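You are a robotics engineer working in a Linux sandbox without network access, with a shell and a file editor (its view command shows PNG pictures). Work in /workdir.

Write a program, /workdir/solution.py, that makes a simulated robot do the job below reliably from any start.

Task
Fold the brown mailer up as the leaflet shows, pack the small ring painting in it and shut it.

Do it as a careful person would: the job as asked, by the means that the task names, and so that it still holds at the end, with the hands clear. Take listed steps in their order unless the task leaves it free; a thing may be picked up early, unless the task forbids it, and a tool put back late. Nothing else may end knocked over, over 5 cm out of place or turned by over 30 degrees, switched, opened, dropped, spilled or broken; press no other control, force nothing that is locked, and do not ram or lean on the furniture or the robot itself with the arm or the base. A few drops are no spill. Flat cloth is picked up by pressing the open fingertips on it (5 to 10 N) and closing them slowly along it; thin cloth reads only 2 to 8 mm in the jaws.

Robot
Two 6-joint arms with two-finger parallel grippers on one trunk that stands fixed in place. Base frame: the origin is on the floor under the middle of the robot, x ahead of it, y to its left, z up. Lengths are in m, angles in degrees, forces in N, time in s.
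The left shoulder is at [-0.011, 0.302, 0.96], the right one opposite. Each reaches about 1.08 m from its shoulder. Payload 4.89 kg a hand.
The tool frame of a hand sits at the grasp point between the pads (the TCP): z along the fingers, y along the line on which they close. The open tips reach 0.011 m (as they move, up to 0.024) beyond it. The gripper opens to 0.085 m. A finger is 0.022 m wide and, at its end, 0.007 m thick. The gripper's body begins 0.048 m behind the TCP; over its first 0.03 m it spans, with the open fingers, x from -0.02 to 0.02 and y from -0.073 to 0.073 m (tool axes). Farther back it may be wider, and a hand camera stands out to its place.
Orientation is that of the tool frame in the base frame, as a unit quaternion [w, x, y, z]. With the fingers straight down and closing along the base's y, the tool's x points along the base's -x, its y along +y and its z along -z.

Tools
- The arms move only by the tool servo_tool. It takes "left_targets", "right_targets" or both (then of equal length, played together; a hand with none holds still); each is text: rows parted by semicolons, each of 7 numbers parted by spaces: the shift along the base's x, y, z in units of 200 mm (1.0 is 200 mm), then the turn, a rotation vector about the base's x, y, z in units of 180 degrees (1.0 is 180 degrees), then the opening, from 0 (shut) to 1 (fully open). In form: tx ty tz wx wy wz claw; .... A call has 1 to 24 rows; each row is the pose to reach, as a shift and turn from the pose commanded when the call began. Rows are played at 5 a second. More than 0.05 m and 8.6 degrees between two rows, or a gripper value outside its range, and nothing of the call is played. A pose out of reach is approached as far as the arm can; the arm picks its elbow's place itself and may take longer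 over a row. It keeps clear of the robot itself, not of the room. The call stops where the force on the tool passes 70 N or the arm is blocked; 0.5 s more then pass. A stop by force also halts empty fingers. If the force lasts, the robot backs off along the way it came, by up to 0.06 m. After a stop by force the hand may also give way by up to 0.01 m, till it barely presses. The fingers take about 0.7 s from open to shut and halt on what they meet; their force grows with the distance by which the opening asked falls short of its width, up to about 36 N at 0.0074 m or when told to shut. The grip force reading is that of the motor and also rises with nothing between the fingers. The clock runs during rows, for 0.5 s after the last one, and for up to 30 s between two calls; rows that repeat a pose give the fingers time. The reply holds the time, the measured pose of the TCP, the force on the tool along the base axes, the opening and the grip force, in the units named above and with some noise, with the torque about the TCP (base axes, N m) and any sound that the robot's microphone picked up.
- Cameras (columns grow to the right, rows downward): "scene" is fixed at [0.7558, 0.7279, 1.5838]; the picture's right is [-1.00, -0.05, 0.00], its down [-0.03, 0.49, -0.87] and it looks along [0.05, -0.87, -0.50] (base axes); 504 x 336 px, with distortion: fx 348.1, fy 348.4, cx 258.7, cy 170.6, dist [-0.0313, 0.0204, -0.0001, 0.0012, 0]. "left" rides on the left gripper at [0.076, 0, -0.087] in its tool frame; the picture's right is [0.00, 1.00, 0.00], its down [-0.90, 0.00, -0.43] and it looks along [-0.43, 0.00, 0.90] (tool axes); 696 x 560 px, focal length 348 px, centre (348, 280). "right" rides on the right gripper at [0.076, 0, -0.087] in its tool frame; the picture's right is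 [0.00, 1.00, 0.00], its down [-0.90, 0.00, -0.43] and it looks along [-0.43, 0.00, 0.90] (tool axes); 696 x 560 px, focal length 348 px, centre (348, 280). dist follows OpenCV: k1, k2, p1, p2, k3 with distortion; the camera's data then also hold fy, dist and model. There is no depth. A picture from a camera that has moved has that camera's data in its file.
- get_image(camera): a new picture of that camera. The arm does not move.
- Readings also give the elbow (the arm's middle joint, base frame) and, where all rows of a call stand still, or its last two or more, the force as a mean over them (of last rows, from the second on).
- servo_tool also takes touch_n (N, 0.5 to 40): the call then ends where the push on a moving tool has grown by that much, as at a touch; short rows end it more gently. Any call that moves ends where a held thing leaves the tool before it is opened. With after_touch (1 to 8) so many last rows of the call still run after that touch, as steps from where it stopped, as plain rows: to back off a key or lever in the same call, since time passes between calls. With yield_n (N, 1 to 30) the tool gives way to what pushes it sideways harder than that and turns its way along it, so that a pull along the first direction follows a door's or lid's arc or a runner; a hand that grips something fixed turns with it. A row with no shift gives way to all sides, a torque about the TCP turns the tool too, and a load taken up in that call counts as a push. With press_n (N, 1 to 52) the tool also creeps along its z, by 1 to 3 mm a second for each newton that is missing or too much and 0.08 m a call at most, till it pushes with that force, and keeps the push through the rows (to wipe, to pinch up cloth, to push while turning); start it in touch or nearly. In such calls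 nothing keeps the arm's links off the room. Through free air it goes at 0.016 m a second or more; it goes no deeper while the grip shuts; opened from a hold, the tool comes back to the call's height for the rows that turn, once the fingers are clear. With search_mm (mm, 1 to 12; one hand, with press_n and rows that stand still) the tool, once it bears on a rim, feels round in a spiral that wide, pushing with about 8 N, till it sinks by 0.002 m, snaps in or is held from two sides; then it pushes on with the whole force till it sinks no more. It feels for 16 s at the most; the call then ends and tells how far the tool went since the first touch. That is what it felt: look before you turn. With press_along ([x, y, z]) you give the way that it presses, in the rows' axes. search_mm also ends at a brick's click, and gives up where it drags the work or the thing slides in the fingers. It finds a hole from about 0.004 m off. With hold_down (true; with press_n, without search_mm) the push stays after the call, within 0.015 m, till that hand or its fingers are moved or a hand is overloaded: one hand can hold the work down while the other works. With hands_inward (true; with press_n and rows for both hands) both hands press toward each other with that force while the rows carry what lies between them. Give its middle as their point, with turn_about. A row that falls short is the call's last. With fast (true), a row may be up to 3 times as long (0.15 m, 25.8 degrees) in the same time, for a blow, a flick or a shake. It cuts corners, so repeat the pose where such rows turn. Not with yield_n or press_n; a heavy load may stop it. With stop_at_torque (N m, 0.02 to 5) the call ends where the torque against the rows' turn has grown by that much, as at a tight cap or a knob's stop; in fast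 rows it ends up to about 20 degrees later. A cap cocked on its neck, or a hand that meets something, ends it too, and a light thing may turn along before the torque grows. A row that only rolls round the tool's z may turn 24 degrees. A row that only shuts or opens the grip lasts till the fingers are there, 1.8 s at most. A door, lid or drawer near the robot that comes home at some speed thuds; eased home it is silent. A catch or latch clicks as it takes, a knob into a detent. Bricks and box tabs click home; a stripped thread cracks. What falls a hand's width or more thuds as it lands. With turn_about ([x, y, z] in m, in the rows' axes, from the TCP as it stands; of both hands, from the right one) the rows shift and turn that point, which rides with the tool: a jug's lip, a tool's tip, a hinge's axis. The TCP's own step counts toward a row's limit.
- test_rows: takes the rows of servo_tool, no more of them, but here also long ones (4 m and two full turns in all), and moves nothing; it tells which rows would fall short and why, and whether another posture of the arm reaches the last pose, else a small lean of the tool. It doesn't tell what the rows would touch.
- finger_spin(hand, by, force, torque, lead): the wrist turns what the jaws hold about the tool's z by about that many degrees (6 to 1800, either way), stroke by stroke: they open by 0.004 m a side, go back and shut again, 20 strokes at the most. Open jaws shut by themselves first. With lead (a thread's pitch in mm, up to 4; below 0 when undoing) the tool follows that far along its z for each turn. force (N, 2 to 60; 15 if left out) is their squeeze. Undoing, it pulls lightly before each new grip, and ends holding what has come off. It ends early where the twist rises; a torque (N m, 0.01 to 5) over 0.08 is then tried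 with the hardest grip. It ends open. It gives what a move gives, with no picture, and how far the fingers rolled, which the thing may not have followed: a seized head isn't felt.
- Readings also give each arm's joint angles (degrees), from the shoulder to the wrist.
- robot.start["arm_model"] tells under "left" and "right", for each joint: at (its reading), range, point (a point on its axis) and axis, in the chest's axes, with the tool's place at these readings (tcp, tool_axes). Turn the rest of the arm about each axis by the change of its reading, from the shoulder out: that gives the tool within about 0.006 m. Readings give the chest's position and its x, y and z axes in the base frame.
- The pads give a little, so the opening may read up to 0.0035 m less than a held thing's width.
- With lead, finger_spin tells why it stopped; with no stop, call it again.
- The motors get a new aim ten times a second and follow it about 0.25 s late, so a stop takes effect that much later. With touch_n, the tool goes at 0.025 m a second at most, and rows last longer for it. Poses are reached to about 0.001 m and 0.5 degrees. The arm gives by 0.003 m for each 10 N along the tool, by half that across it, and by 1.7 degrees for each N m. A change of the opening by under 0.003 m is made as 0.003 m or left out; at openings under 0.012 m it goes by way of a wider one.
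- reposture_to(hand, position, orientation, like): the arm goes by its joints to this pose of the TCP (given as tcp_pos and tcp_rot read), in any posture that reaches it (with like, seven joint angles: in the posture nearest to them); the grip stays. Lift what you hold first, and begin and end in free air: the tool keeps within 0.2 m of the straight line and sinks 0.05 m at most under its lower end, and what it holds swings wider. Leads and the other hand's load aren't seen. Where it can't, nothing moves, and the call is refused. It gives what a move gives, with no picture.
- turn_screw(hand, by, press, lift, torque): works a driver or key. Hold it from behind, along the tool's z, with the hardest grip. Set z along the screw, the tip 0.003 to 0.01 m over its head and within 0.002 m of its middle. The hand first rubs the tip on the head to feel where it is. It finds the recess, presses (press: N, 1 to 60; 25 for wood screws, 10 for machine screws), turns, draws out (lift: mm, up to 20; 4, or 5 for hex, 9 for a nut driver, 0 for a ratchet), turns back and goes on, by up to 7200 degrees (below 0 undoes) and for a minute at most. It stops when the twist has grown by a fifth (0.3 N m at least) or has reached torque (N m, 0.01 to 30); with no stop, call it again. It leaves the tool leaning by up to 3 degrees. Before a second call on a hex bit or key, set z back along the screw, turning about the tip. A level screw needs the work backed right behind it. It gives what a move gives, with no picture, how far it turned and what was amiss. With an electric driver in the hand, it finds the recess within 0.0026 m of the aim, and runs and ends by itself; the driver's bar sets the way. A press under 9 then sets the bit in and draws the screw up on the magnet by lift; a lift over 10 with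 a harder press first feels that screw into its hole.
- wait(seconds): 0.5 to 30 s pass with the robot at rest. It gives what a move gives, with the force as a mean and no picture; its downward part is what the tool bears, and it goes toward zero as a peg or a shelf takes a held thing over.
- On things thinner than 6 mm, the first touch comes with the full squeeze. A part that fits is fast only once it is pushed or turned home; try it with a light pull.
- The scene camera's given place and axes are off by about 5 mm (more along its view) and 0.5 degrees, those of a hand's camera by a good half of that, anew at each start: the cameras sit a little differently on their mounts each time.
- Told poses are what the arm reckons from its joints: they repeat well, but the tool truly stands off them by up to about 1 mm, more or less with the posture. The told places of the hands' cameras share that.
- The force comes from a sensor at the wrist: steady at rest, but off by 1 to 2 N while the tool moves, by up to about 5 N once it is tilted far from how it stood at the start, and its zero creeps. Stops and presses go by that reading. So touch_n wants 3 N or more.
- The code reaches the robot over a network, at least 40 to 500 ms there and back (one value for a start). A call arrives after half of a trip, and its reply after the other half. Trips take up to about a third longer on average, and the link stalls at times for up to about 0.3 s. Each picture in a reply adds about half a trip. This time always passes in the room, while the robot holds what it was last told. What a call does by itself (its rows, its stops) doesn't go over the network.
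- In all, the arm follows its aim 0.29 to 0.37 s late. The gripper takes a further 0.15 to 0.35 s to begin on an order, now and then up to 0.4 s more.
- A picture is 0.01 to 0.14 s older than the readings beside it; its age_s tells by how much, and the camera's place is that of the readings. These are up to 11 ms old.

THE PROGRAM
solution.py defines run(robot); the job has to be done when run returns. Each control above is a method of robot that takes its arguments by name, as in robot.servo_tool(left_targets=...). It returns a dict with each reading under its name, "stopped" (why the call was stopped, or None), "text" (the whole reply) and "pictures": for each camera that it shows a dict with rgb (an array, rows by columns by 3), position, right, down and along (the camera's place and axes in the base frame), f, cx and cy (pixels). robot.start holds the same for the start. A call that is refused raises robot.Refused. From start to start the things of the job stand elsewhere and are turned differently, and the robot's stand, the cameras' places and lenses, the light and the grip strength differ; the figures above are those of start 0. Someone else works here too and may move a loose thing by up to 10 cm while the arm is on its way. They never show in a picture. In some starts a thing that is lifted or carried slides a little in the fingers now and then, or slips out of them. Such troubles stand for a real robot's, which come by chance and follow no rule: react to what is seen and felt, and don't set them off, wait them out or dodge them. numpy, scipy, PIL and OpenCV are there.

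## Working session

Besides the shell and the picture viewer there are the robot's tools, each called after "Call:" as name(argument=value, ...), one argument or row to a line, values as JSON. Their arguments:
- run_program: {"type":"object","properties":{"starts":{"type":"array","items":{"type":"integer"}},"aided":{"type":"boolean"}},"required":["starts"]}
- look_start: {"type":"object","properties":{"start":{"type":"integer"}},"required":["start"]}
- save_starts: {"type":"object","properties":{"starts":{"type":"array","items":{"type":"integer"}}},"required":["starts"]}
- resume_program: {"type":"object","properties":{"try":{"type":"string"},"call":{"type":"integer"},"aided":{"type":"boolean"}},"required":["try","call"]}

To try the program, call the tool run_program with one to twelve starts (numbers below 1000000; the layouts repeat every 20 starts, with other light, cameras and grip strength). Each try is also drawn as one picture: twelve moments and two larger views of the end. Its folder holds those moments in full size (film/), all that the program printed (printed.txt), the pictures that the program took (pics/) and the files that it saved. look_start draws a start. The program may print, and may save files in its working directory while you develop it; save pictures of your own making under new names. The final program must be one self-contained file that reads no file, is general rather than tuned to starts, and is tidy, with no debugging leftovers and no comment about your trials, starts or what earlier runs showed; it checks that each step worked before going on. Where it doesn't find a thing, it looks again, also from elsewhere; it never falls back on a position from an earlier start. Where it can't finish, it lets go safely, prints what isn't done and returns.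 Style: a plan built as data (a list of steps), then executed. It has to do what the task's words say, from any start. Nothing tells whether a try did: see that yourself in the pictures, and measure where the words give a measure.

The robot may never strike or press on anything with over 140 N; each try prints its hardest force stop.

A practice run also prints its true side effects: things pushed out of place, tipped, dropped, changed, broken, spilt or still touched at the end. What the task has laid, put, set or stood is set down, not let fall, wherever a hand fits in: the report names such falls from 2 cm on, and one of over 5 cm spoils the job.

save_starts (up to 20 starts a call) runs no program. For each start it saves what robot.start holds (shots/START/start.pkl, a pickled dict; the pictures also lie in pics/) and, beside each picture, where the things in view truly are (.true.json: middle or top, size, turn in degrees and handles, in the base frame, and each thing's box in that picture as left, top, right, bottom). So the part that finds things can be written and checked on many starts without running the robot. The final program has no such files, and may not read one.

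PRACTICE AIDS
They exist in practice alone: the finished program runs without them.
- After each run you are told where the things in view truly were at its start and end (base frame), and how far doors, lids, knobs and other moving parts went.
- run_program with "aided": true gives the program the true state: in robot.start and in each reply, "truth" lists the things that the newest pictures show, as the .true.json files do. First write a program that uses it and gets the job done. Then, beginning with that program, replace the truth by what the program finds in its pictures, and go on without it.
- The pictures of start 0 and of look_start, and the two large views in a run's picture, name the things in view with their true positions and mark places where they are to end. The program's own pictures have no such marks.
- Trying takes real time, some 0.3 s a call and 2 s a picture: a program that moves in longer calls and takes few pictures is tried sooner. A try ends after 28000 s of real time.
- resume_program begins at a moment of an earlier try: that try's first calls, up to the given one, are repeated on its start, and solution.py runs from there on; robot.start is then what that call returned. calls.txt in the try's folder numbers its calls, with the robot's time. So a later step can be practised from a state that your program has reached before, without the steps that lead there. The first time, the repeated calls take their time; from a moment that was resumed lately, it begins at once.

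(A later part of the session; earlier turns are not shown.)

View /workdir/runs/084_start10/film.png

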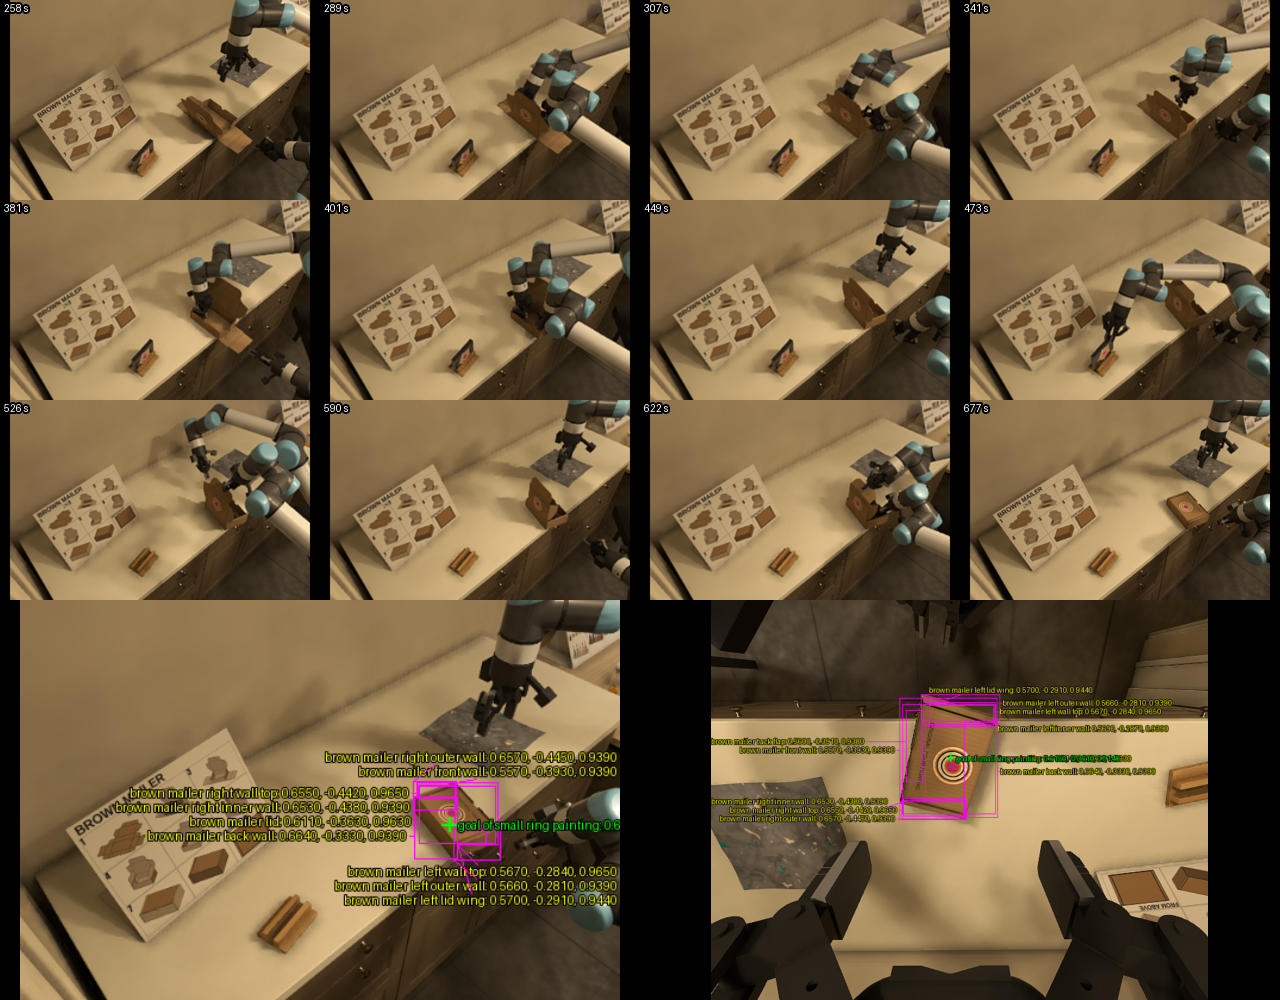

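Call:
run_program(
  starts=[8,13,0,11,4,12],
  aided=true,
)

```text
start 8: the program ran to its end; ended at 605 s after 286 calls; force stops 0; side effects: none; picture: runs/085_start8/film.png
truly, at the start (base frame, m): brown mailer middle [0.823, -0.198, 0.913], turned 117.0 degrees; small ring painting middle [1.005, -0.013, 0.967], turned -161.0 degrees; brown mailer inside top [0.819, -0.2, 0.914], turned 117.0 degrees; brown mailer tuck flap middle [0.593, -0.313, 0.912], turned to 0.0 degrees (shut 90.0, open 0.0); brown mailer lid middle [0.667, -0.276, 0.913], turned to 0.0 degrees (shut 90.0, open 0.0); brown mailer right lid wing middle [0.62, -0.186, 0.913], turned to 0.0 degrees (shut 90.0, open 0.0); brown mailer left lid wing middle [0.71, -0.367, 0.913], turned to 0.0 degrees (shut 90.0, open 0.0); brown mailer back wall middle [0.744, -0.237, 0.913], turned to -0.1 degrees (shut 90.0, open 0.0); brown mailer right back ear middle [0.693, -0.132, 0.913], turned to -0.0 degrees (shut 90.0, open 0.0); brown mailer left back ear middle [0.798, -0.341, 0.913], turned to -0.0 degrees (shut 90.0, open 0.0); brown mailer right inner wall middle [0.743, -0.037, 0.913], turned to 0.0 degrees (shut 90.0, open 0.0); grey wiping cloth middle [0.518, -0.658, 0.912], its own corners [[0.312, -0.674, 0.912], [0.526, -0.857, 0.912], [0.714, -0.644, 0.912], [0.5, -0.461, 0.912]], 100% lying open
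truly, at the end (base frame, m): brown mailer middle [0.611, -0.3, 0.912], turned -76.0 degrees; small ring painting middle [0.624, -0.297, 0.922], turned 104.0 degrees; brown mailer inside top [0.615, -0.299, 0.914], turned -76.0 degrees; brown mailer left wall top middle [0.59, -0.213, 0.965], turned to 93.8 degrees (shut 90.0, open 0.0); brown mailer left outer wall middle [0.589, -0.209, 0.939], turned to 89.5 degrees (shut 90.0, open 0.0); brown mailer left lid wing middle [0.591, -0.22, 0.944], turned to 88.8 degrees (shut 90.0, open 0.0); brown mailer left inner wall middle [0.591, -0.216, 0.939], turned to 85.4 degrees (shut 90.0, open 0.0); brown mailer front wall middle [0.551, -0.315, 0.939], turned to 89.1 degrees (shut 90.0, open 0.0); brown mailer tuck flap middle [0.554, -0.314, 0.938], turned to 88.7 degrees (shut 90.0, open 0.0); brown mailer lid middle [0.612, -0.3, 0.963], turned to 90.9 degrees (shut 90.0, open 0.0); brown mailer back wall middle [0.671, -0.286, 0.939], turned to 91.3 degrees (shut 90.0, open 0.0); brown mailer right lid wing middle [0.63, -0.381, 0.944], turned to 88.8 degrees (shut 90.0, open 0.0); brown mailer right wall top middle [0.633, -0.388, 0.965], turned to 93.2 degrees (shut 90.0, open 0.0); brown mailer right front ear middle [0.599, -0.396, 0.938], turned to 89.5 degrees (shut 90.0, open 0.0); brown mailer right inner wall middle [0.632, -0.384, 0.939], turned to 86.0 degrees (shut 90.0, open 0.0); brown mailer right outer wall middle [0.633, -0.391, 0.939], turned to 89.5 degrees (shut 90.0, open 0.0)
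truly, parts that move: brown mailer tuck flap turns from 90 (shut) to 0 (open) degrees: 0 at the start, -0.2 to 124.5 on the way, 88.7 at the end; brown mailer lid turns from 90 (shut) to 0 (open) degrees: 0 at the start, -11.1 to 90.9 on the way, 90.9 at the end; brown mailer right lid wing turns from 90 (shut) to 0 (open) degrees: 0 at the start, 0 to 141.6 on the way, 88.8 at the end; brown mailer left lid wing turns from 90 (shut) to 0 (open) degrees: 0 at the start, 0 to 143.2 on the way, 88.8 at the end; brown mailer back wall turns from 90 (shut) to 0 (open) degrees: -0.1 at the start, -0.1 to 141.5 on the way, 91.3 at the end; brown mailer right back ear turns from 90 (shut) to 0 (open) degrees: -0 at the start, -8.4 to 140.1 on the way, 89.5 at the end; brown mailer left back ear turns from 90 (shut) to 0 (open) degrees: -0 at the start, -11.7 to 139.1 on the way, 89.5 at the end; brown mailer right inner wall turns from 90 (shut) to 0 (open) degrees: 0 at the start, -0.4 to 108.7 on the way, 86 at the end
The mailer is folded, packed and shut.

start 13: the program ran to its end; ended at 526 s after 204 calls; force stops 0; side effects: none; picture: runs/085_start13/film.png
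truly, at the start (base frame, m): brown mailer middle [0.849, -0.273, 0.913], turned 97.0 degrees; small ring painting middle [1.049, -0.051, 0.967], turned 98.0 degrees; brown mailer inside top [0.845, -0.273, 0.914], turned 97.0 degrees; brown mailer tuck flap middle [0.594, -0.306, 0.912], turned to 0.0 degrees (shut 90.0, open 0.0); brown mailer lid middle [0.676, -0.296, 0.913], turned to 0.0 degrees (shut 90.0, open 0.0); brown mailer left lid wing middle [0.687, -0.396, 0.913], turned to 0.0 degrees (shut 90.0, open 0.0); brown mailer right lid wing middle [0.661, -0.195, 0.913], turned to 0.0 degrees (shut 90.0, open 0.0)
truly, at the end (base frame, m): brown mailer middle [0.595, -0.317, 0.912], turned -75.0 degrees; small ring painting middle [1.052, -0.081, 0.967], turned 99.0 degrees; picture holder middle [1.048, -0.051, 0.928], turned 98.0 degrees; brown mailer tuck flap middle [0.659, -0.3, 1.108], turned to 0.0 degrees (shut 90.0, open 0.0); brown mailer left lid wing middle [0.631, -0.203, 1.027], turned to 0.1 degrees (shut 90.0, open 0.0); brown mailer lid middle [0.657, -0.301, 1.025], turned to -1.0 degrees (shut 90.0, open 0.0); wide side unit top drawer middle [1.118, 0.012, 0.751], slid to 0.0 (shut 0.0, open 0.4); brown mailer right lid wing middle [0.683, -0.399, 1.027], turned to 0.0 degrees (shut 90.0, open 0.0); brown mailer back wall middle [0.655, -0.301, 0.939], turned to 89.3 degrees (shut 90.0, open 0.0); brown mailer left wall top middle [0.572, -0.23, 0.965], turned to 92.5 degrees (shut 90.0, open 0.0)
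truly, parts that move: brown mailer tuck flap turns from 90 (shut) to 0 (open) degrees: 0 at the start, 0 to 0 on the way, 0 at the end; brown mailer lid turns from 90 (shut) to 0 (open) degrees: 0 at the start, -1.4 to 0.3 on the way, -1 at the end; brown mailer left lid wing turns from 90 (shut) to 0 (open) degrees: 0 at the start, 0 to 0.1 on the way, 0.1 at the end; brown mailer right lid wing turns from 90 (shut) to 0 (open) degrees: 0 at the start, 0 to 0 on the way, 0 at the end; brown mailer back wall turns from 90 (shut) to 0 (open) degrees: -0.1 at the start, -0.1 to 141.1 on the way, 89.3 at the end; brown mailer left back ear turns from 90 (shut) to 0 (open) degrees: -0 at the start, -10.8 to 139.4 on the way, 89.5 at the end; brown mailer left outer wall turns from 90 (shut) to 0 (open) degrees: -0 at the start, -2.1 to 90.5 on the way, 89.5 at the end; brown mailer right back ear turns from 90 (shut) to 0 (open) degrees: -0 at the start, -7.9 to 140.2 on the way, 89.5 at the end
stand the painting in the box: the left hand's fingers did not find what they were to hold
stand the painting in the box: the painting is out of reach
Not done: stand the painting in the box; lay the painting flat; fold one wing of the lid in; fold the other wing in; fold the flap; shut the lid

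start 0: the program ran to its end; ended at 621 s after 284 calls; force stops 0; side effects: none; picture: runs/085_start0/film.png
truly, at the start (base frame, m): brown mailer middle [0.853, -0.271, 0.913], turned 111.0 degrees; small ring painting middle [1.008, -0.072, 0.967], turned 85.0 degrees; brown mailer inside top [0.85, -0.272, 0.914], turned 111.0 degrees; brown mailer tuck flap middle [0.613, -0.362, 0.912], turned to 0.0 degrees (shut 90.0, open 0.0); brown mailer right lid wing middle [0.652, -0.239, 0.913], turned to 0.0 degrees (shut 90.0, open 0.0); brown mailer lid middle [0.69, -0.333, 0.913], turned to 0.0 degrees (shut 90.0, open 0.0); brown mailer left lid wing middle [0.725, -0.428, 0.913], turned to 0.0 degrees (shut 90.0, open 0.0); brown mailer right back ear middle [0.73, -0.192, 0.913], turned to -0.0 degrees (shut 90.0, open 0.0); brown mailer back wall middle [0.771, -0.302, 0.913], turned to -0.1 degrees (shut 90.0, open 0.0)
truly, at the end (base frame, m): brown mailer middle [0.582, -0.325, 0.912], turned -75.0 degrees; small ring painting middle [0.593, -0.322, 0.922], turned 105.0 degrees; brown mailer inside top [0.586, -0.324, 0.914], turned -75.0 degrees; brown mailer left wall top middle [0.559, -0.237, 0.965], turned to 93.8 degrees (shut 90.0, open 0.0); brown mailer left outer wall middle [0.558, -0.234, 0.939], turned to 89.5 degrees (shut 90.0, open 0.0); brown mailer left lid wing middle [0.56, -0.245, 0.944], turned to 88.8 degrees (shut 90.0, open 0.0); brown mailer left inner wall middle [0.56, -0.241, 0.939], turned to 85.4 degrees (shut 90.0, open 0.0); brown mailer lid middle [0.582, -0.324, 0.963], turned to 90.8 degrees (shut 90.0, open 0.0); brown mailer front wall middle [0.522, -0.34, 0.939], turned to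 89.1 degrees (shut 90.0, open 0.0); brown mailer tuck flap middle [0.525, -0.339, 0.938], turned to 88.7 degrees (shut 90.0, open 0.0); brown mailer back wall middle [0.641, -0.309, 0.939], turned to 91.4 degrees (shut 90.0, open 0.0); brown mailer right lid wing middle [0.602, -0.405, 0.944], turned to 88.8 degrees (shut 90.0, open 0.0); brown mailer right wall top middle [0.604, -0.412, 0.965], turned to 92.4 degrees (shut 90.0, open 0.0); brown mailer right front ear middle [0.571, -0.421, 0.938], turned to 89.5 degrees (shut 90.0, open 0.0); brown mailer right inner wall middle [0.603, -0.408, 0.939], turned to 86.8 degrees (shut 90.0, open 0.0); brown mailer right outer wall middle [0.605, -0.415, 0.939], turned to 89.5 degrees (shut 90.0, open 0.0)
truly, parts that move: brown mailer tuck flap turns from 90 (shut) to 0 (open) degrees: 0 at the start, -0.2 to 124 on the way, 88.7 at the end; brown mailer right lid wing turns from 90 (shut) to 0 (open) degrees: 0 at the start, 0 to 143 on the way, 88.8 at the end; brown mailer lid turns from 90 (shut) to 0 (open) degrees: 0 at the start, -10.9 to 90.8 on the way, 90.8 at the end; brown mailer left lid wing turns from 90 (shut) to 0 (open) degrees: 0 at the start, 0 to 146.9 on the way, 88.8 at the end; brown mailer right back ear turns from 90 (shut) to 0 (open) degrees: -0 at the start, -8.7 to 140.7 on the way, 89.5 at the end; brown mailer back wall turns from 90 (shut) to 0 (open) degrees: -0.1 at the start, -0.1 to 141.4 on the way, 91.4 at the end; brown mailer left back ear turns from 90 (shut) to 0 (open) degrees: -0 at the start, -11.5 to 140.3 on the way, 89.5 at the end; brown mailer left outer wall turns from 90 (shut) to 0 (open) degrees: -0 at the start, -2.1 to 90.5 on the way, 89.5 at the end
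The mailer is folded, packed and shut.

start 11: the program ran to its end; ended at 479 s after 211 calls; force stops 0; side effects: none; picture: runs/085_start11/film.png
truly, at the start (base frame, m): brown mailer middle [0.726, -0.322, 0.913], turned 157.0 degrees; small ring painting middle [1.012, -0.063, 0.967], turned -55.0 degrees; brown mailer inside top [0.724, -0.325, 0.914], turned 157.0 degrees; brown mailer right lid wing middle [0.563, -0.444, 0.913], turned to 0.0 degrees (shut 90.0, open 0.0); brown mailer right back ear middle [0.584, -0.356, 0.913], turned to -0.0 degrees (shut 90.0, open 0.0); brown mailer lid middle [0.657, -0.482, 0.913], turned to 0.0 degrees (shut 90.0, open 0.0); brown mailer tuck flap middle [0.625, -0.558, 0.912], turned to 0.0 degrees (shut 90.0, open 0.0); brown mailer right inner wall middle [0.561, -0.251, 0.913], turned to 0.0 degrees (shut 90.0, open 0.0); brown mailer right wall top middle [0.588, -0.263, 0.913], turned to -0.0 degrees (shut 90.0, open 0.0); brown mailer right outer wall middle [0.615, -0.275, 0.913], turned to -0.0 degrees (shut 90.0, open 0.0); brown mailer back wall middle [0.691, -0.403, 0.913], turned to -0.1 degrees (shut 90.0, open 0.0); brown mailer left lid wing middle [0.75, -0.523, 0.913], turned to 0.0 degrees (shut 90.0, open 0.0); brown mailer right front ear middle [0.652, -0.196, 0.913], turned to -0.0 degrees (shut 90.0, open 0.0); brown mailer left back ear middle [0.799, -0.447, 0.913], turned to -0.0 degrees (shut 90.0, open 0.0); grey wiping cloth middle [0.448, -0.728, 0.912], its own corners [[0.241, -0.744, 0.912], [0.455, -0.927, 0.912], [0.643, -0.715, 0.912], [0.43, -0.532, 0.912]], 100% lying open; brown mailer front wall middle [0.76, -0.241, 0.913], turned to -0.0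 degrees (shut 90.0, open 0.0)
truly, at the end (base frame, m): brown mailer middle [0.598, -0.31, 0.912], turned -75.0 degrees; small ring painting middle [0.961, 0.011, 0.964], turned -56.0 degrees; brown mailer inside top [0.602, -0.309, 0.914], turned -75.0 degrees; brown mailer tuck flap middle [0.661, -0.293, 1.108], turned to 0.0 degrees (shut 90.0, open 0.0); picture holder middle [1.011, -0.063, 0.928], turned -55.0 degrees; brown mailer lid middle [0.659, -0.294, 1.025], turned to -0.7 degrees (shut 90.0, open 0.0); brown mailer left lid wing middle [0.632, -0.196, 1.027], turned to 0.0 degrees (shut 90.0, open 0.0); brown mailer right lid wing middle [0.686, -0.391, 1.027], turned to 0.0 degrees (shut 90.0, open 0.0); brown mailer back wall middle [0.657, -0.294, 0.939], turned to 89.3 degrees (shut 90.0, open 0.0); leaflet middle [1.218, -0.274, 1.044], turned -127.0 degrees; brown mailer left wall top middle [0.574, -0.223, 0.965], turned to 92.1 degrees (shut 90.0, open 0.0); brown mailer left outer wall middle [0.573, -0.22, 0.939], turned to 89.5 degrees (shut 90.0, open 0.0); brown mailer right wall top middle [0.622, -0.397, 0.965], turned to 93.6 degrees (shut 90.0, open 0.0)
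truly, parts that move: brown mailer right lid wing turns from 90 (shut) to 0 (open) degrees: 0 at the start, 0 to 0 on the way, 0 at the end; brown mailer right back ear turns from 90 (shut) to 0 (open) degrees: -0 at the start, -9.3 to 140.8 on the way, 89.5 at the end; brown mailer lid turns from 90 (shut) to 0 (open) degrees: 0 at the start, -1.5 to 0.1 on the way, -0.7 at the end; brown mailer tuck flap turns from 90 (shut) to 0 (open) degrees: 0 at the start, 0 to 0 on the way, 0 at the end; brown mailer right inner wall turns from 90 (shut) to 0 (open) degrees: 0 at the start, -0.6 to 108.7 on the way, 85.6 at the end; brown mailer right wall top turns from 90 (shut) to 0 (open) degrees: -0 at the start, -0.9 to 99.5 on the way, 93.6 at the end; brown mailer right outer wall turns from 90 (shut) to 0 (open) degrees: -0 at the start, -2.3 to 90.5 on the way, 89.5 at the end; brown mailer back wall turns from 90 (shut) to 0 (open) degrees: -0.1 at the start, -0.1 to 141.9 on the way, 89.3 at the end
stand the painting in the box: the left hand was stopped (stopped in row 5 (left hand): the held thing left the tool; the commanded pose is now the measured one)
stand the painting in the box: the painting has moved [-6. -6. 42.]
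Not done: stand the painting in the box; lay the painting flat; fold one wing of the lid in; fold the other wing in; fold the flap; shut the lid

start 4: the program ran to its end; ended at 701 s after 309 calls; force stops 0; side effects: none; picture: runs/085_start4/film.png
truly, at the start (base frame, m): brown mailer middle [0.773, -0.383, 0.913], turned -46.0 degrees; small ring painting middle [0.978, -0.018, 0.967], turned 58.0 degrees; brown mailer inside top [0.776, -0.38, 0.914], turned -46.0 degrees; brown mailer left front ear middle [0.629, -0.358, 0.913], turned to -0.0 degrees (shut 90.0, open 0.0); brown mailer front wall middle [0.71, -0.444, 0.913], turned to -0.0 degrees (shut 90.0, open 0.0); brown mailer left outer wall middle [0.69, -0.296, 0.913], turned to -0.0 degrees (shut 90.0, open 0.0); brown mailer right front ear middle [0.791, -0.528, 0.913], turned to -0.0 degrees (shut 90.0, open 0.0); brown mailer left wall top middle [0.669, -0.275, 0.913], turned to -0.0 degrees (shut 90.0, open 0.0); grey wiping cloth middle [0.448, -0.728, 0.912], its own corners [[0.241, -0.744, 0.912], [0.455, -0.927, 0.912], [0.643, -0.715, 0.912], [0.43, -0.532, 0.912]], 100% lying open; brown mailer left inner wall middle [0.649, -0.254, 0.913], turned to 0.0 degrees (shut 90.0, open 0.0); brown mailer right outer wall middle [0.856, -0.47, 0.913], turned to -0.0 degrees (shut 90.0, open 0.0); brown mailer left back ear middle [0.755, -0.239, 0.913], turned to -0.0 degrees (shut 90.0, open 0.0); brown mailer right wall top middle [0.877, -0.491, 0.913], turned to -0.0 degrees (shut 90.0, open 0.0); brown mailer back wall middle [0.837, -0.322, 0.913], turned to -0.1 degrees (shut 90.0, open 0.0); side cupboard drawer middle [0.635, -0.478, 0.753], slid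 to 0.0 (shut 0.0, open 0.4); brown mailer right inner wall middle [0.897, -0.513, 0.913], turned to 0.0 degrees (shut 90.0, open 0.0)
truly, at the end (base frame, m): brown mailer middle [0.555, -0.359, 0.912], turned -76.0 degrees; small ring painting middle [0.566, -0.358, 0.922], turned 104.0 degrees; brown mailer inside top [0.559, -0.358, 0.914], turned -76.0 degrees; brown mailer left wall top middle [0.533, -0.271, 0.965], turned to 93.1 degrees (shut 90.0, open 0.0); brown mailer left outer wall middle [0.533, -0.268, 0.939], turned to 89.5 degrees (shut 90.0, open 0.0); brown mailer left lid wing middle [0.534, -0.279, 0.944], turned to 88.8 degrees (shut 90.0, open 0.0); brown mailer left inner wall middle [0.534, -0.275, 0.939], turned to 86.1 degrees (shut 90.0, open 0.0); brown mailer front wall middle [0.495, -0.374, 0.939], turned to 89.1 degrees (shut 90.0, open 0.0); brown mailer tuck flap middle [0.498, -0.373, 0.938], turned to 88.7 degrees (shut 90.0, open 0.0); brown mailer lid middle [0.555, -0.359, 0.963], turned to 90.9 degrees (shut 90.0, open 0.0); brown mailer back wall middle [0.614, -0.344, 0.939], turned to 91.3 degrees (shut 90.0, open 0.0); brown mailer right lid wing middle [0.574, -0.439, 0.944], turned to 88.8 degrees (shut 90.0, open 0.0); brown mailer right wall top middle [0.576, -0.447, 0.965], turned to 91.6 degrees (shut 90.0, open 0.0); brown mailer right front ear middle [0.543, -0.455, 0.938], turned to 89.5 degrees (shut 90.0, open 0.0); brown mailer right inner wall middle [0.575, -0.443, 0.939], turned to 87.6 degrees (shut 90.0, open 0.0); brown mailer right outer wall middle [0.577, -0.45, 0.939], turned to 89.5 degrees (shut 90.0, open 0.0)
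truly, parts that move: brown mailer left front ear turns from 90 (shut) to 0 (open) degrees: -0 at the start, -10.9 to 140.6 on the way, 89.5 at the end; brown mailer front wall turns from 90 (shut) to 0 (open) degrees: -0 at the start, -0.1 to 141.4 on the way, 89.1 at the end; brown mailer left outer wall turns from 90 (shut) to 0 (open) degrees: -0 at the start, -2.1 to 90.5 on the way, 89.5 at the end; brown mailer right front ear turns from 90 (shut) to 0 (open) degrees: -0 at the start, -8.3 to 139.9 on the way, 89.5 at the end; brown mailer left wall top turns from 90 (shut) to 0 (open) degrees: -0 at the start, -0 to 99.4 on the way, 93.1 at the end; brown mailer left inner wall turns from 90 (shut) to 0 (open) degrees: 0 at the start, -0.3 to 108.8 on the way, 86.1 at the end; brown mailer right outer wall turns from 90 (shut) to 0 (open) degrees: -0 at the start, -2.9 to 90.5 on the way, 89.5 at the end; brown mailer left back ear turns from 90 (shut) to 0 (open) degrees: -0 at the start, -11.5 to 139.2 on the way, 89.5 at the end
The mailer is folded, packed and shut.

start 12: the program ran to its end; ended at 496 s after 188 calls; force stops 0; side effects: none; picture: runs/085_start12/film.png
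truly, at the start (base frame, m): brown mailer middle [0.741, -0.333, 0.913], turned -137.0 degrees; small ring painting middle [0.89, -0.107, 0.967], turned 119.0 degrees; brown mailer inside top [0.744, -0.336, 0.914], turned -137.0 degrees; brown mailer right front ear middle [0.597, -0.349, 0.913], turned to -0.0 degrees (shut 90.0, open 0.0); brown mailer right inner wall middle [0.61, -0.455, 0.913], turned to 0.0 degrees (shut 90.0, open 0.0); brown mailer right wall top middle [0.632, -0.435, 0.913], turned to -0.0 degrees (shut 90.0, open 0.0); brown mailer right outer wall middle [0.654, -0.415, 0.913], turned to -0.0 degrees (shut 90.0, open 0.0); brown mailer front wall middle [0.682, -0.269, 0.913], turned to -0.0 degrees (shut 90.0, open 0.0); brown mailer right back ear middle [0.715, -0.476, 0.913], turned to -0.0 degrees (shut 90.0, open 0.0)
truly, at the end (base frame, m): brown mailer middle [0.675, -0.24, 0.912], turned -45.0 degrees; small ring painting middle [0.89, -0.107, 0.967], turned 119.0 degrees; brown mailer inside top [0.678, -0.237, 0.914], turned -45.0 degrees; brown mailer left inner wall middle [0.576, -0.142, 0.972], turned to 12.3 degrees (shut 90.0, open 0.0); brown mailer left lid wing middle [0.661, -0.11, 1.025], turned to -0.3 degrees (shut 90.0, open 0.0); brown mailer left outer wall middle [0.593, -0.158, 0.926], turned to 30.5 degrees (shut 90.0, open 0.0); brown mailer left front ear middle [0.582, -0.201, 0.941], turned to 82.4 degrees (shut 90.0, open 0.0); brown mailer left back ear middle [0.636, -0.146, 0.942], turned to 81.5 degrees (shut 90.0, open 0.0); brown mailer tuck flap middle [0.744, -0.17, 1.105], turned to 0.0 degrees (shut 90.0, open 0.0); brown mailer lid middle [0.733, -0.181, 1.024], turned to -1.3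 degrees (shut 90.0, open 0.0); brown mailer front wall middle [0.63, -0.286, 0.939], turned to 82.5 degrees (shut 90.0, open 0.0); brown mailer back wall middle [0.722, -0.193, 0.939], turned to 80.3 degrees (shut 90.0, open 0.0); brown mailer right lid wing middle [0.805, -0.252, 1.025], turned to 0.0 degrees (shut 90.0, open 0.0); brown mailer right front ear middle [0.715, -0.333, 0.941], turned to 81.7 degrees (shut 90.0, open 0.0); brown mailer right back ear middle [0.77, -0.278, 0.942], turned to 81.3 degrees (shut 90.0, open 0.0); brown mailer right outer wall middle [0.761, -0.324, 0.913], turned to 0.5 degrees (shut 90.0, open 0.0)
truly, parts that move: brown mailer right front ear turns from 90 (shut) to 0 (open) degrees: -0 at the start, -8.2 to 141.2 on the way, 81.7 at the end; brown mailer right inner wall turns from 90 (shut) to 0 (open) degrees: 0 at the start, -0.6 to 0 on the way, -0.3 at the end; brown mailer right wall top turns from 90 (shut) to 0 (open) degrees: -0 at the start, -0.9 to -0 on the way, -0.1 at the end; brown mailer right outer wall turns from 90 (shut) to 0 (open) degrees: -0 at the start, -2.7 to 0.6 on the way, 0.5 at the end; brown mailer front wall turns from 90 (shut) to 0 (open) degrees: -0 at the start, -0.4 to 141.4 on the way, 82.5 at the end; brown mailer right back ear turns from 90 (shut) to 0 (open) degrees: -0 at the start, -7.9 to 139.9 on the way, 81.3 at the end; brown mailer back wall turns from 90 (shut) to 0 (open) degrees: -0.1 at the start, -0.1 to 141.5 on the way, 80.3 at the end; brown mailer right lid wing turns from 90 (shut) to 0 (open) degrees: 0 at the start, 0 to 0 on the way, 0 at the end
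roll the first side wall over and lock it: not folded: [('outer', -1), ('top', -1), ('inner', -1)]
roll the first side wall over and lock it: not folded: [('outer', -1), ('top', -1), ('inner', -1)]
Not done: roll the first side wall over and lock it; roll the other side wall over and lock it; stand the painting in the box; lay the painting flat; fold one wing of the lid in; fold the other wing in; fold the flap; shut the lid
```

```bash
cd /workdir; for r in 085_start13 085_start11; do echo == $r; sed -n '/^STEP 8/,$p' runs/$r/log.txt | cut -c1-200; done
```

```text
== 085_start13
STEP 8 stand the painting in the box calls 171
  172 t453 r take_hold/close_in/travel [ -0.2 -61.9  80.4] w31.9 [0.1 0.3 0.5]  
 pic 24 right confirm  [[1.049, -0.051, 0.967], 98.0, 90]
  174 t457 r close_in/approach/touch [  0.2 -61.9  25.2] w31.9 [ 0.2 -0.2  1. ]  
  175 t459 r take_hold/shut_on/grip [  0.1 -61.9  24.7] w2.9 [0.  0.2 0.8]  
  176 t464 r bring/stroke/move [ 29.3 264.5  24.6] w2.9 [0.8 0.1 1.2]  
  177 t467 r stroke/let_go/grip [ -0.2 -61.8  25.2] w30.0 [-0.4 -0.1  0.3]  
  178 t468 r stroke/let_go/move [  0.6 -62.6  80.2] w30.0 [-0.2  0.1 -0.1]  
  179 t474 r look/view_of/travel [-44.5 -14.9 342.8] w85.1 [-0.4 -0.3  0. ]  
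  180 t475 r look/view_of/travel [-49.  -10.4 365.3] w85.1 [ 0.1  0.1 -0.1]  
 pic 25 right look back 89, front 90, L back ear 90, L front ear 90, L inner 87, L outer 90, L top 92, R inner 89, R top 90 ([0.595, -0.317, 0.912], -75.0, 0) [[1.049, -0.051, 0.967], 98.0, 90]
  182 t479 r look_for_painting/view_of/travel [-138.6  296.1  348.9] w85.1 [ 0.5  0.5 -0.1]  
 pic 26 right look_for_painting  [[1.049, -0.051, 0.967], 98.0, 90]
  184 t482 r look_for_painting/view_of/travel [-83.5 303.9 349.5] w85.1 [-0.3  0.5 -0.3]  
 pic 27 right look_for_painting  [[1.049, -0.051, 0.967], 98.0, 90]
  186 t489 l take_hold/close_in/travel [-266.3  321.   105. ] w50.0 [ 1.4  1.9 -1.6]  
  187 t493 l take_hold/close_in/travel [-241.2  477.3  108.2] w50.0 [ 1.8  1.9 -2.3]  
 pic 28 left confirm  [[1.049, -0.051, 0.967], 98.0, 90]
  189 t498 l close_in/approach/touch [-178.   496.2   84.2] w50.0 [ 1.2  2.8 -2.1]  
  190 t500 l take_hold/shut_on/grip [-175.4  497.    83.1] w0.0 [ 1.2  2.4 -2.3]  
PRINT stand the painting in the box: the left hand's fingers did not find what they were to hold
  191 t503 l withdraw/grip [-175.3  497.    83.1] w19.9 [ 1.6  2.3 -2.3]  
  192 t504 l withdraw [-248.   475.6  110.9] w19.9 [ 2.   2.1 -2.1]  
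  193 t506 r withdraw/grip [-83.7 303.2 349.9] w85.1 [-0.3  0.7 -0.4]  
  194 t508 r withdraw [-80.4 290.  376.9] w85.1 [-0.3  0.6 -0.6] right hand out of reac:row 1 (row 1: joint 3 at its end (1 is at the shoulder); short by 0.009 m and 0.0 degrees) 
  195 t511 r look/view_of/travel [-49.7 -10.4 365.5] w85.1 [-0.4  0.4  0.1]  
 pic 29 right look front 90, L back ear 90, L front ear 90, L inner 87, L outer 90, L top 92, R top 90 ([0.595, -0.317, 0.912], -75.0, 0) [[1.052, -0.081, 0.967], 99.0, 90]
  197 t515 r look_for_painting/view_of/travel [-139.5  295.4  349.5] w85.1 [ 0.1  0.7 -0.3]  
 pic 30 right look_for_painting  [[1.052, -0.081, 0.967], 99.0, 90]
  199 t518 r look_for_painting/view_of/travel [-83.7 302.9 349.7] w85.1 [-0.3  0.4 -0.5]  
 pic 31 right look_for_painting  [[1.052, -0.081, 0.967], 99.0, 90]
PRINT stand the painting in the box: the painting is out of reach
  201 t521 l <module>/withdraw/grip [-249.3  475.1  111.2] w40.1 [ 1.8  2.7 -2.2]  
  202 t523 l _run_code/<module>/withdraw [-321.8  454.   138.9] w40.1 [ 2.5  2.7 -2.2]  
  203 t524 r <module>/withdraw/grip [-84.2 303.1 349.9] w85.1 [-0.1  0.6 -0.5]  
  204 t526 r _run_code/<module>/withdraw [-80.5 289.3 378.8] w85.1 [ 0.   0.8 -0.8] right hand out of reac:row 1 (row 1: joint 3 at its end (1 is at the shoulder); short by 0.008 m and 0.0 degrees) 
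PRINT Not done: stand the painting in the box; lay the painting flat; fold one wing of the lid in; fold the other wing in; fold the flap; shut the lid
== 085_start11
STEP 8 stand the painting in the box calls 172
  173 t402 r take_hold/close_in/travel [  0.3 -62.   79.8] w32.4 [ 0.7 -0.4  0.1]  
 pic 24 right confirm  [[1.012, -0.063, 0.967], -55.0, 90]
  175 t405 r close_in/approach/touch [  0.3 -62.   25.5] w32.4 [ 0.1 -0.5 -0.4]  
  176 t407 r take_hold/shut_on/grip [  0.3 -62.   24.7] w2.8 [-0.  -0.5 -0.3]  
  177 t412 r bring/stroke/move [ 34.3 173.3  25.1] w2.8 [ 0.4 -2.6  2.4]  
  178 t414 r stroke/let_go/grip [ -0.2 -62.3  24.6] w29.9 [-1.1  0.9  0.6]  
  179 t416 r stroke/let_go/move [ -0.4 -63.1  80. ] w29.9 [-0.3  0.6 -0.1]  
  180 t421 r look/view_of/travel [-46.  -14.9 342. ] w84.9 [-0.6  1.1 -0.7]  
  181 t422 r look/view_of/travel [-49.5 -11.2 365. ] w84.9 [-0.9  1.1 -0.2]  
 pic 25 right look back 89, front 90, L back ear 90, L front ear 90, L inner 87, L outer 90, L top 92, R inner 86, R top 94 ([0.598, -0.31, 0.912], -75.0, 0) [[1.012, -0.063, 0.967], -55.0, 90]
  183 t425 r look_for_painting/view_of/travel [-170.5  320.   281.1] w84.9 [-0.7  0.4 -0.2]  
 pic 26 right look_for_painting  [[1.012, -0.063, 0.967], -55.0, 90]
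  185 t427 r look_for_painting/view_of/travel [-60.3 334.1 281.1] w84.9 [-1.   1.8 -0.5]  
 pic 27 right look_for_painting  [[1.012, -0.063, 0.967], -55.0, 90]
  187 t433 l take_hold/close_in/travel [-234.   262.1  118.2] w50.4 [ 0.1 -1.8  0.8]  
  188 t437 l take_hold/close_in/travel [-218.4  431.3  129.6] w50.4 [-1.  -2.4  1.7]  
 pic 28 left confirm  [[1.012, -0.063, 0.967], -55.0, 90]
  190 t441 l close_in/approach/touch [-167.9  448.7   84.2] w50.4 [-0.4 -2.5  1.4]  
  191 t443 l take_hold/shut_on/grip [-165.6  449.8   82.2] w16.8 [-0.7 -2.4  1.5]  
  192 t444 l stand_painting/move [-165.5  449.8  112.5] w16.8 [-0.5 -2.2 -0.7]  
  193 t445 l stand_painting/move [-165.4  449.7  141.7] w16.8 [ 0.3 -2.7 -0.1]  
  194 t448 l stand_painting/travel [-294.5  376.5  183.1] w0.0 [-0.3 -2.3  1.2] stopped in row 5 (left: 
PRINT stand the painting in the box: the left hand was stopped (stopped in row 5 (left hand): the held thing left the tool; the commanded pose is now the measured one)
  195 t456 l withdraw/touch [-295.   376.    -1.1] w0.0 [-0.8 -2.4  1.3] stopped in row 5 (left: 
  196 t458 l withdraw/grip [-295.4  376.2    0.2] w20.0 [-2.2 -3.8  3. ]  
  197 t459 l withdraw [-352.6  356.1   49.7] w20.0 [ 0.4 -2.2  0.8]  
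  198 t460 r withdraw/grip [-60.8 334.3 281.1] w84.9 [-0.4  2.  -0.6]  
  199 t462 r withdraw [-50.5 315.1 325.4] w84.9 [-0.4  1.5 -0.9] right hand out of reac:row 2 (row 2: joint 3 at its end (1 is at the shoulder); short by 0.031 m and 0.0 degrees) 
  200 t465 r look/view_of/travel [-50.1 -10.4 365.1] w84.9 [-0.3  1.9 -0.9]  
 pic 29 right look back 89, front 90, L back ear 90, L front ear 90, L inner 87, L outer 90, L top 92, R top 94 ([0.598, -0.31, 0.912], -75.0, 0) [[0.961, 0.011, 0.964], -56.0, 90]
  202 t468 r look_for_painting/view_of/travel [-168.4  321.8  274.9] w84.9 [ 0.4  2.2 -0.8]  
 pic 30 right look_for_painting  [[0.961, 0.011, 0.964], -56.0, 90]
  204 t471 r look_for_painting/view_of/travel [-58.5 335.4 275.2] w84.9 [-1.3  2.  -1. ]  
 pic 31 right look_for_painting  [[0.961, 0.011, 0.964], -56.0, 90]
  206 t473 l take_hold/close_in/travel [-292.5  389.5  139.7] w49.9 [-0.6 -2.6  1.5]  
 pic 32 left confirm  [[0.961, 0.011, 0.964], -56.0, 90]
PRINT stand the painting in the box: the painting has moved [-6. -6. 42.]
  208 t475 l <module>/withdraw/grip [-295.3  388.2  143.3] w69.9 [-0.6 -2.3  1.2]  
  209 t476 l _run_code/<module>/withdraw [-341.1  365.   203.7] w69.9 [-0.2 -1.7  1.1]  
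  210 t478 r <module>/withdraw/grip [-58.5 335.7 275. ] w84.9 [-0.9  1.6 -1.3]  
  211 t479 r _run_code/<module>/withdraw [-48.3 316.7 319.7] w84.9 [-0.3  1.6 -0.4] right hand out of reac:row 2 (row 2: joint 3 at its end (1 is at the shoulder); short by 0.03 m and 0.0 degrees) 
PRINT Not done: stand the painting in the box; lay the painting flat; fold one wing of the lid in; fold the other wing in; fold the flap; shut the lid
```

```bash
cd /workdir && sed -n '/^STEP 6/,$p' runs/085_start12/log.txt | cut -c1-190 | head -70
```

```text
STEP 6 roll the first side wall over and lock it calls 116
  117 t314 r roll_side/hold_walls/travel [ 89.9 -32.6  78.2] w46.4 [-0.2 -0.1  1.1]  
  118 t319 l roll_side/hold_walls/travel [-98.4  -0.3 100.3] w85.1 [ 0.5 -0.9  0.8]  
  119 t321 r hold_walls/close_in/travel [ 89.9 -32.6  78.1] w46.4 [-0.1  0.4  1.1]  
 pic 20 right confirm  
  121 t326 r close_in/approach/touch [90.5  7.  14.6] w46.4 [-0.1 -0.2  1.4]  
  122 t328 l hold_walls/approach/touch [-98.8   0.2  66.2] w85.1 [-0.6 -0.8  0.9]  
  123 t330 l roll_side/hold_walls/move [-97.6   0.1  56.3] w85.6 [-0.7 -1.4  3.9]  
  124 t331 l roll_side/hold_walls/move [-97.3   0.4  52.3] w73.9 [ 0.4 -1.3  5.6]  
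  125 t334 l roll_side/hold_walls/move [-96.    0.2  50.8] w64.5 [-1.3 -1.8  5. ]  
  126 t336 l roll_side/hold_walls/move [-94.4   0.5  49.3] w54.3 [-1.1 -0.5  6. ]  
  127 t338 r hold_walls/shut_on/grip [90.2  8.3 12.8] w2.9 [-0.4 -0.1  1.5]  
  128 t340 l roll_side/hold_walls/move [-94.6   0.2 107.5] w58.3 [-0.8 -0.9  0.5]  
  129 t346 l roll_side/travel [-231.    -7.6  -20.2] w0.0 [ 1.9 -0.4 -7.2]  
  130 t347 l roll_side/travel [-231.    -7.6  -20.1] w0.0 [ 2.1 -0.4 -7.2]  
  131 t353 l roll_side/move [-100.5   -8.2   73.8] w68.9 [-3.4 -0.8 -3.9]  
  132 t356 l roll_side/move [-74.2  -7.8  52.9] w53.9 [-1.1 -0.8  2.7]  
  133 t359 l roll_side/move [-74.   -8.3  41.4] w46.4 [-0.9  0.1  6.9]  
  134 t362 l roll_side/move [-73.1  -8.2  21.2] w48.8 [1.2 1.2 8.5]  
  135 t366 l roll_side/move [-93.7  -8.4  15.4] w40.0 [ 1.3 -1.3  8. ]  
  136 t373 l roll_side/grip [-94.4  -8.6  16.1] w35.2 [-0.9 -1.4  3.6]  
  137 t375 l roll_side/move [-88.9  -8.1  68.4] w35.2 [-0.8 -0.8  1. ] stopped in row 3 (left: 
  138 t377 l roll_side/move [-87.1  -8.5  67.2] w35.6 [-0.6 -1.2  0.2]  
  139 t379 l roll_side/touch [-86.5  -7.7  51. ] w35.6 [-0.4 -1.1  1.2]  
  140 t381 l roll_side/press [-86.4  -8.3  31.3] w35.6 [-0.  -0.9  5.9]  
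  141 t382 l roll_side/rise/move [-87.7  -8.3  54.6] w35.6 [ 0.4 -0.6  0.3] stopped in row 2 (left: 
  142 t384 l roll_side/rise/move [-86.2  -8.4  61.4] w35.6 [ 0.4 -1.5  0.1]  
  143 t386 l roll_side/move [-230.9   -7.9  100.5] w35.6 [ 0.4 -1.3 -0.6]  
  144 t388 r roll_side/let_go/grip [90.2  7.8 13. ] w29.9 [-0.  -0.   0.9]  
  145 t390 r roll_side/let_go/move [ 90.6 -40.1  89.1] w29.9 [ 0.1 -0.1  0.9]  
  146 t394 r look/view_of/travel [-56.9  27.9 356.1] w85.1 [ 0.4 -0.1  0.1]  
 pic 21 right look back 80, front 82, L back ear 82, L front ear 82, L inner 8, L outer 28, L top 60, R back ear 81, R front ear 82 ([0.676, -0.239, 0.912], -45.0, 0) 
PRINT roll the first side wall over and lock it: not folded: [('outer', -1), ('top', -1), ('inner', -1)]
  148 t397 l withdraw/grip [-232.1   -8.   103.4] w55.2 [ 0.8 -0.4  0. ]  
  149 t398 l withdraw [-259.3   -8.   178.9] w55.2 [ 0.6 -1.  -1. ]  
  150 t400 r withdraw/grip [-57.2  28.5 356. ] w85.1 [0.4 0.1 0.1]  
  151 t402 r withdraw [-57.2  27.5 422. ] w85.1 [0.2 0.2 0.2] right hand out of reac:row 2 (row 2: joint 3 at its end (1 is at the shoulder); short by 0.015 m and 0.0 degrees) 
  152 t404 r look/view_of/travel [-55.2  23.4 361. ] w85.1 [0.3 0.  0.2]  
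 pic 22 right look back 80, front 82, L back ear 82, L front ear 82, L inner 8, L outer 28, L top 60, R back ear 81, R front ear 82 ([0.676, -0.239, 0.912], -45.0, 0) 
  154 t408 r roll_side/hold_walls/travel [ 89.2 -33.8  77.6] w46.4 [0.1 0.  1.3]  
  155 t412 l roll_side/hold_walls/travel [-97.8  -0.7  99.7] w85.1 [ 0.4 -0.6  0.9]  
  156 t414 r hold_walls/close_in/travel [ 89.3 -33.6  77.2] w46.4 [0.  0.1 1.2]  
 pic 23 right confirm  
  158 t418 r close_in/approach/touch [89.6  6.8 13.4] w46.4 [ 0.1 -0.4  1.2]  
  159 t421 l hold_walls/approach/touch [-97.8  -0.2  66.2] w85.1 [-0.1 -0.9  0.8]  
  160 t423 l roll_side/hold_walls/move [-96.5   0.1  55.1] w85.1 [ 0.1 -0.4  1.1]  
  161 t424 l roll_side/hold_walls/move [-95.    0.   52.8] w76.3 [-0.6 -0.3  4.2]  
  162 t426 l roll_side/hold_walls/move [-95.1  -0.1  50.9] w66.9 [-0.8 -0.4  4.9]  
  163 t428 l roll_side/hold_walls/move [-93.6  -0.1  49.7] w56.8 [-0.8 -2.   6.4]  
  164 t430 r hold_walls/shut_on/grip [89.4  7.7 11.8] w3.3 [ 1.  -0.1  1.4]  
  165 t432 l roll_side/hold_walls/move [-93.4  -0.5 106.4] w56.8 [ 0.3 -1.3  0.8]  
  166 t438 l roll_side/travel [-222.8   -7.9   55.5] w0.0 [ 2.9 -0.5 -6.7]  
  167 t440 l roll_side/travel [-229.6   -7.9  -19.8] w0.0 [ 2.5 -0.5 -6.9]  
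  168 t446 l roll_side/move [-100.2   -8.9   73.5] w68.9 [-1.9 -0.9 -2.8]  
  169 t449 l roll_side/move [-72.9  -8.1  53. ] w54.3 [-1.  -0.3  2.2]  
  170 t451 l roll_side/move [-71.8  -8.5  43. ] w46.0 [ 3.3 -0.3  5.5]  
  171 t454 l roll_side/move [-71.8  -8.4  20.6] w48.8 [ 2.  -1.3  5.5]  
  172 t459 l roll_side/move [-93.5  -8.4  15.4] w41.1 [ 0.1 -0.3  8. ]  
  173 t467 l roll_side/grip [-95.6  -8.6  17.1] w36.1 [ 0.4 -1.5  2.9]  
  174 t468 l roll_side/move [-87.   -8.2  67.4] w35.2 [-0.1 -1.6  0.4] stopped in row 4 (left: 
  175 t470 l roll_side/move [-86.7  -8.1  67.5] w35.6 [-0.1 -1.6  0.6]  
  176 t472 l roll_side/touch [-86.6  -8.1  51.2] w35.6 [-0.3 -0.7  1.1]  
  177 t474 l roll_side/press [-86.6  -7.8  30.8] w35.6 [ 0.7 -0.9  5.2]  
  178 t475 l roll_side/rise/move [-87.3  -8.   55. ] w35.6 [-0.6 -0.7  0.3] stopped in row 2 (left: 
  179 t477 l roll_side/rise/move [-86.6  -7.5  61. ] w35.6 [ 0.7 -1.3  0.6]  
  180 t479 l roll_side/move [-229.3   -8.6  100.5] w35.6 [ 0.1 -1.1 -0.6]  
  181 t482 r roll_side/let_go/grip [89.5  7.3 11.6] w29.9 [-0.2 -0.3  1. ]  
  182 t483 r roll_side/let_go/move [ 89.4 -40.2  88.6] w29.9 [-0.2 -0.1  0.9]  
  183 t487 r look/view_of/travel [-55.2  22.8 360.4] w85.1 [ 0.1  0.  -0.1]  
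 pic 24 right look back 80, front 82, L back ear 82, L front ear 82, L inner 12, L outer 30, L top 49, R back ear 81, R front ear 82 ([0.675, -0.24, 0.912], -45.0, 0) 
```

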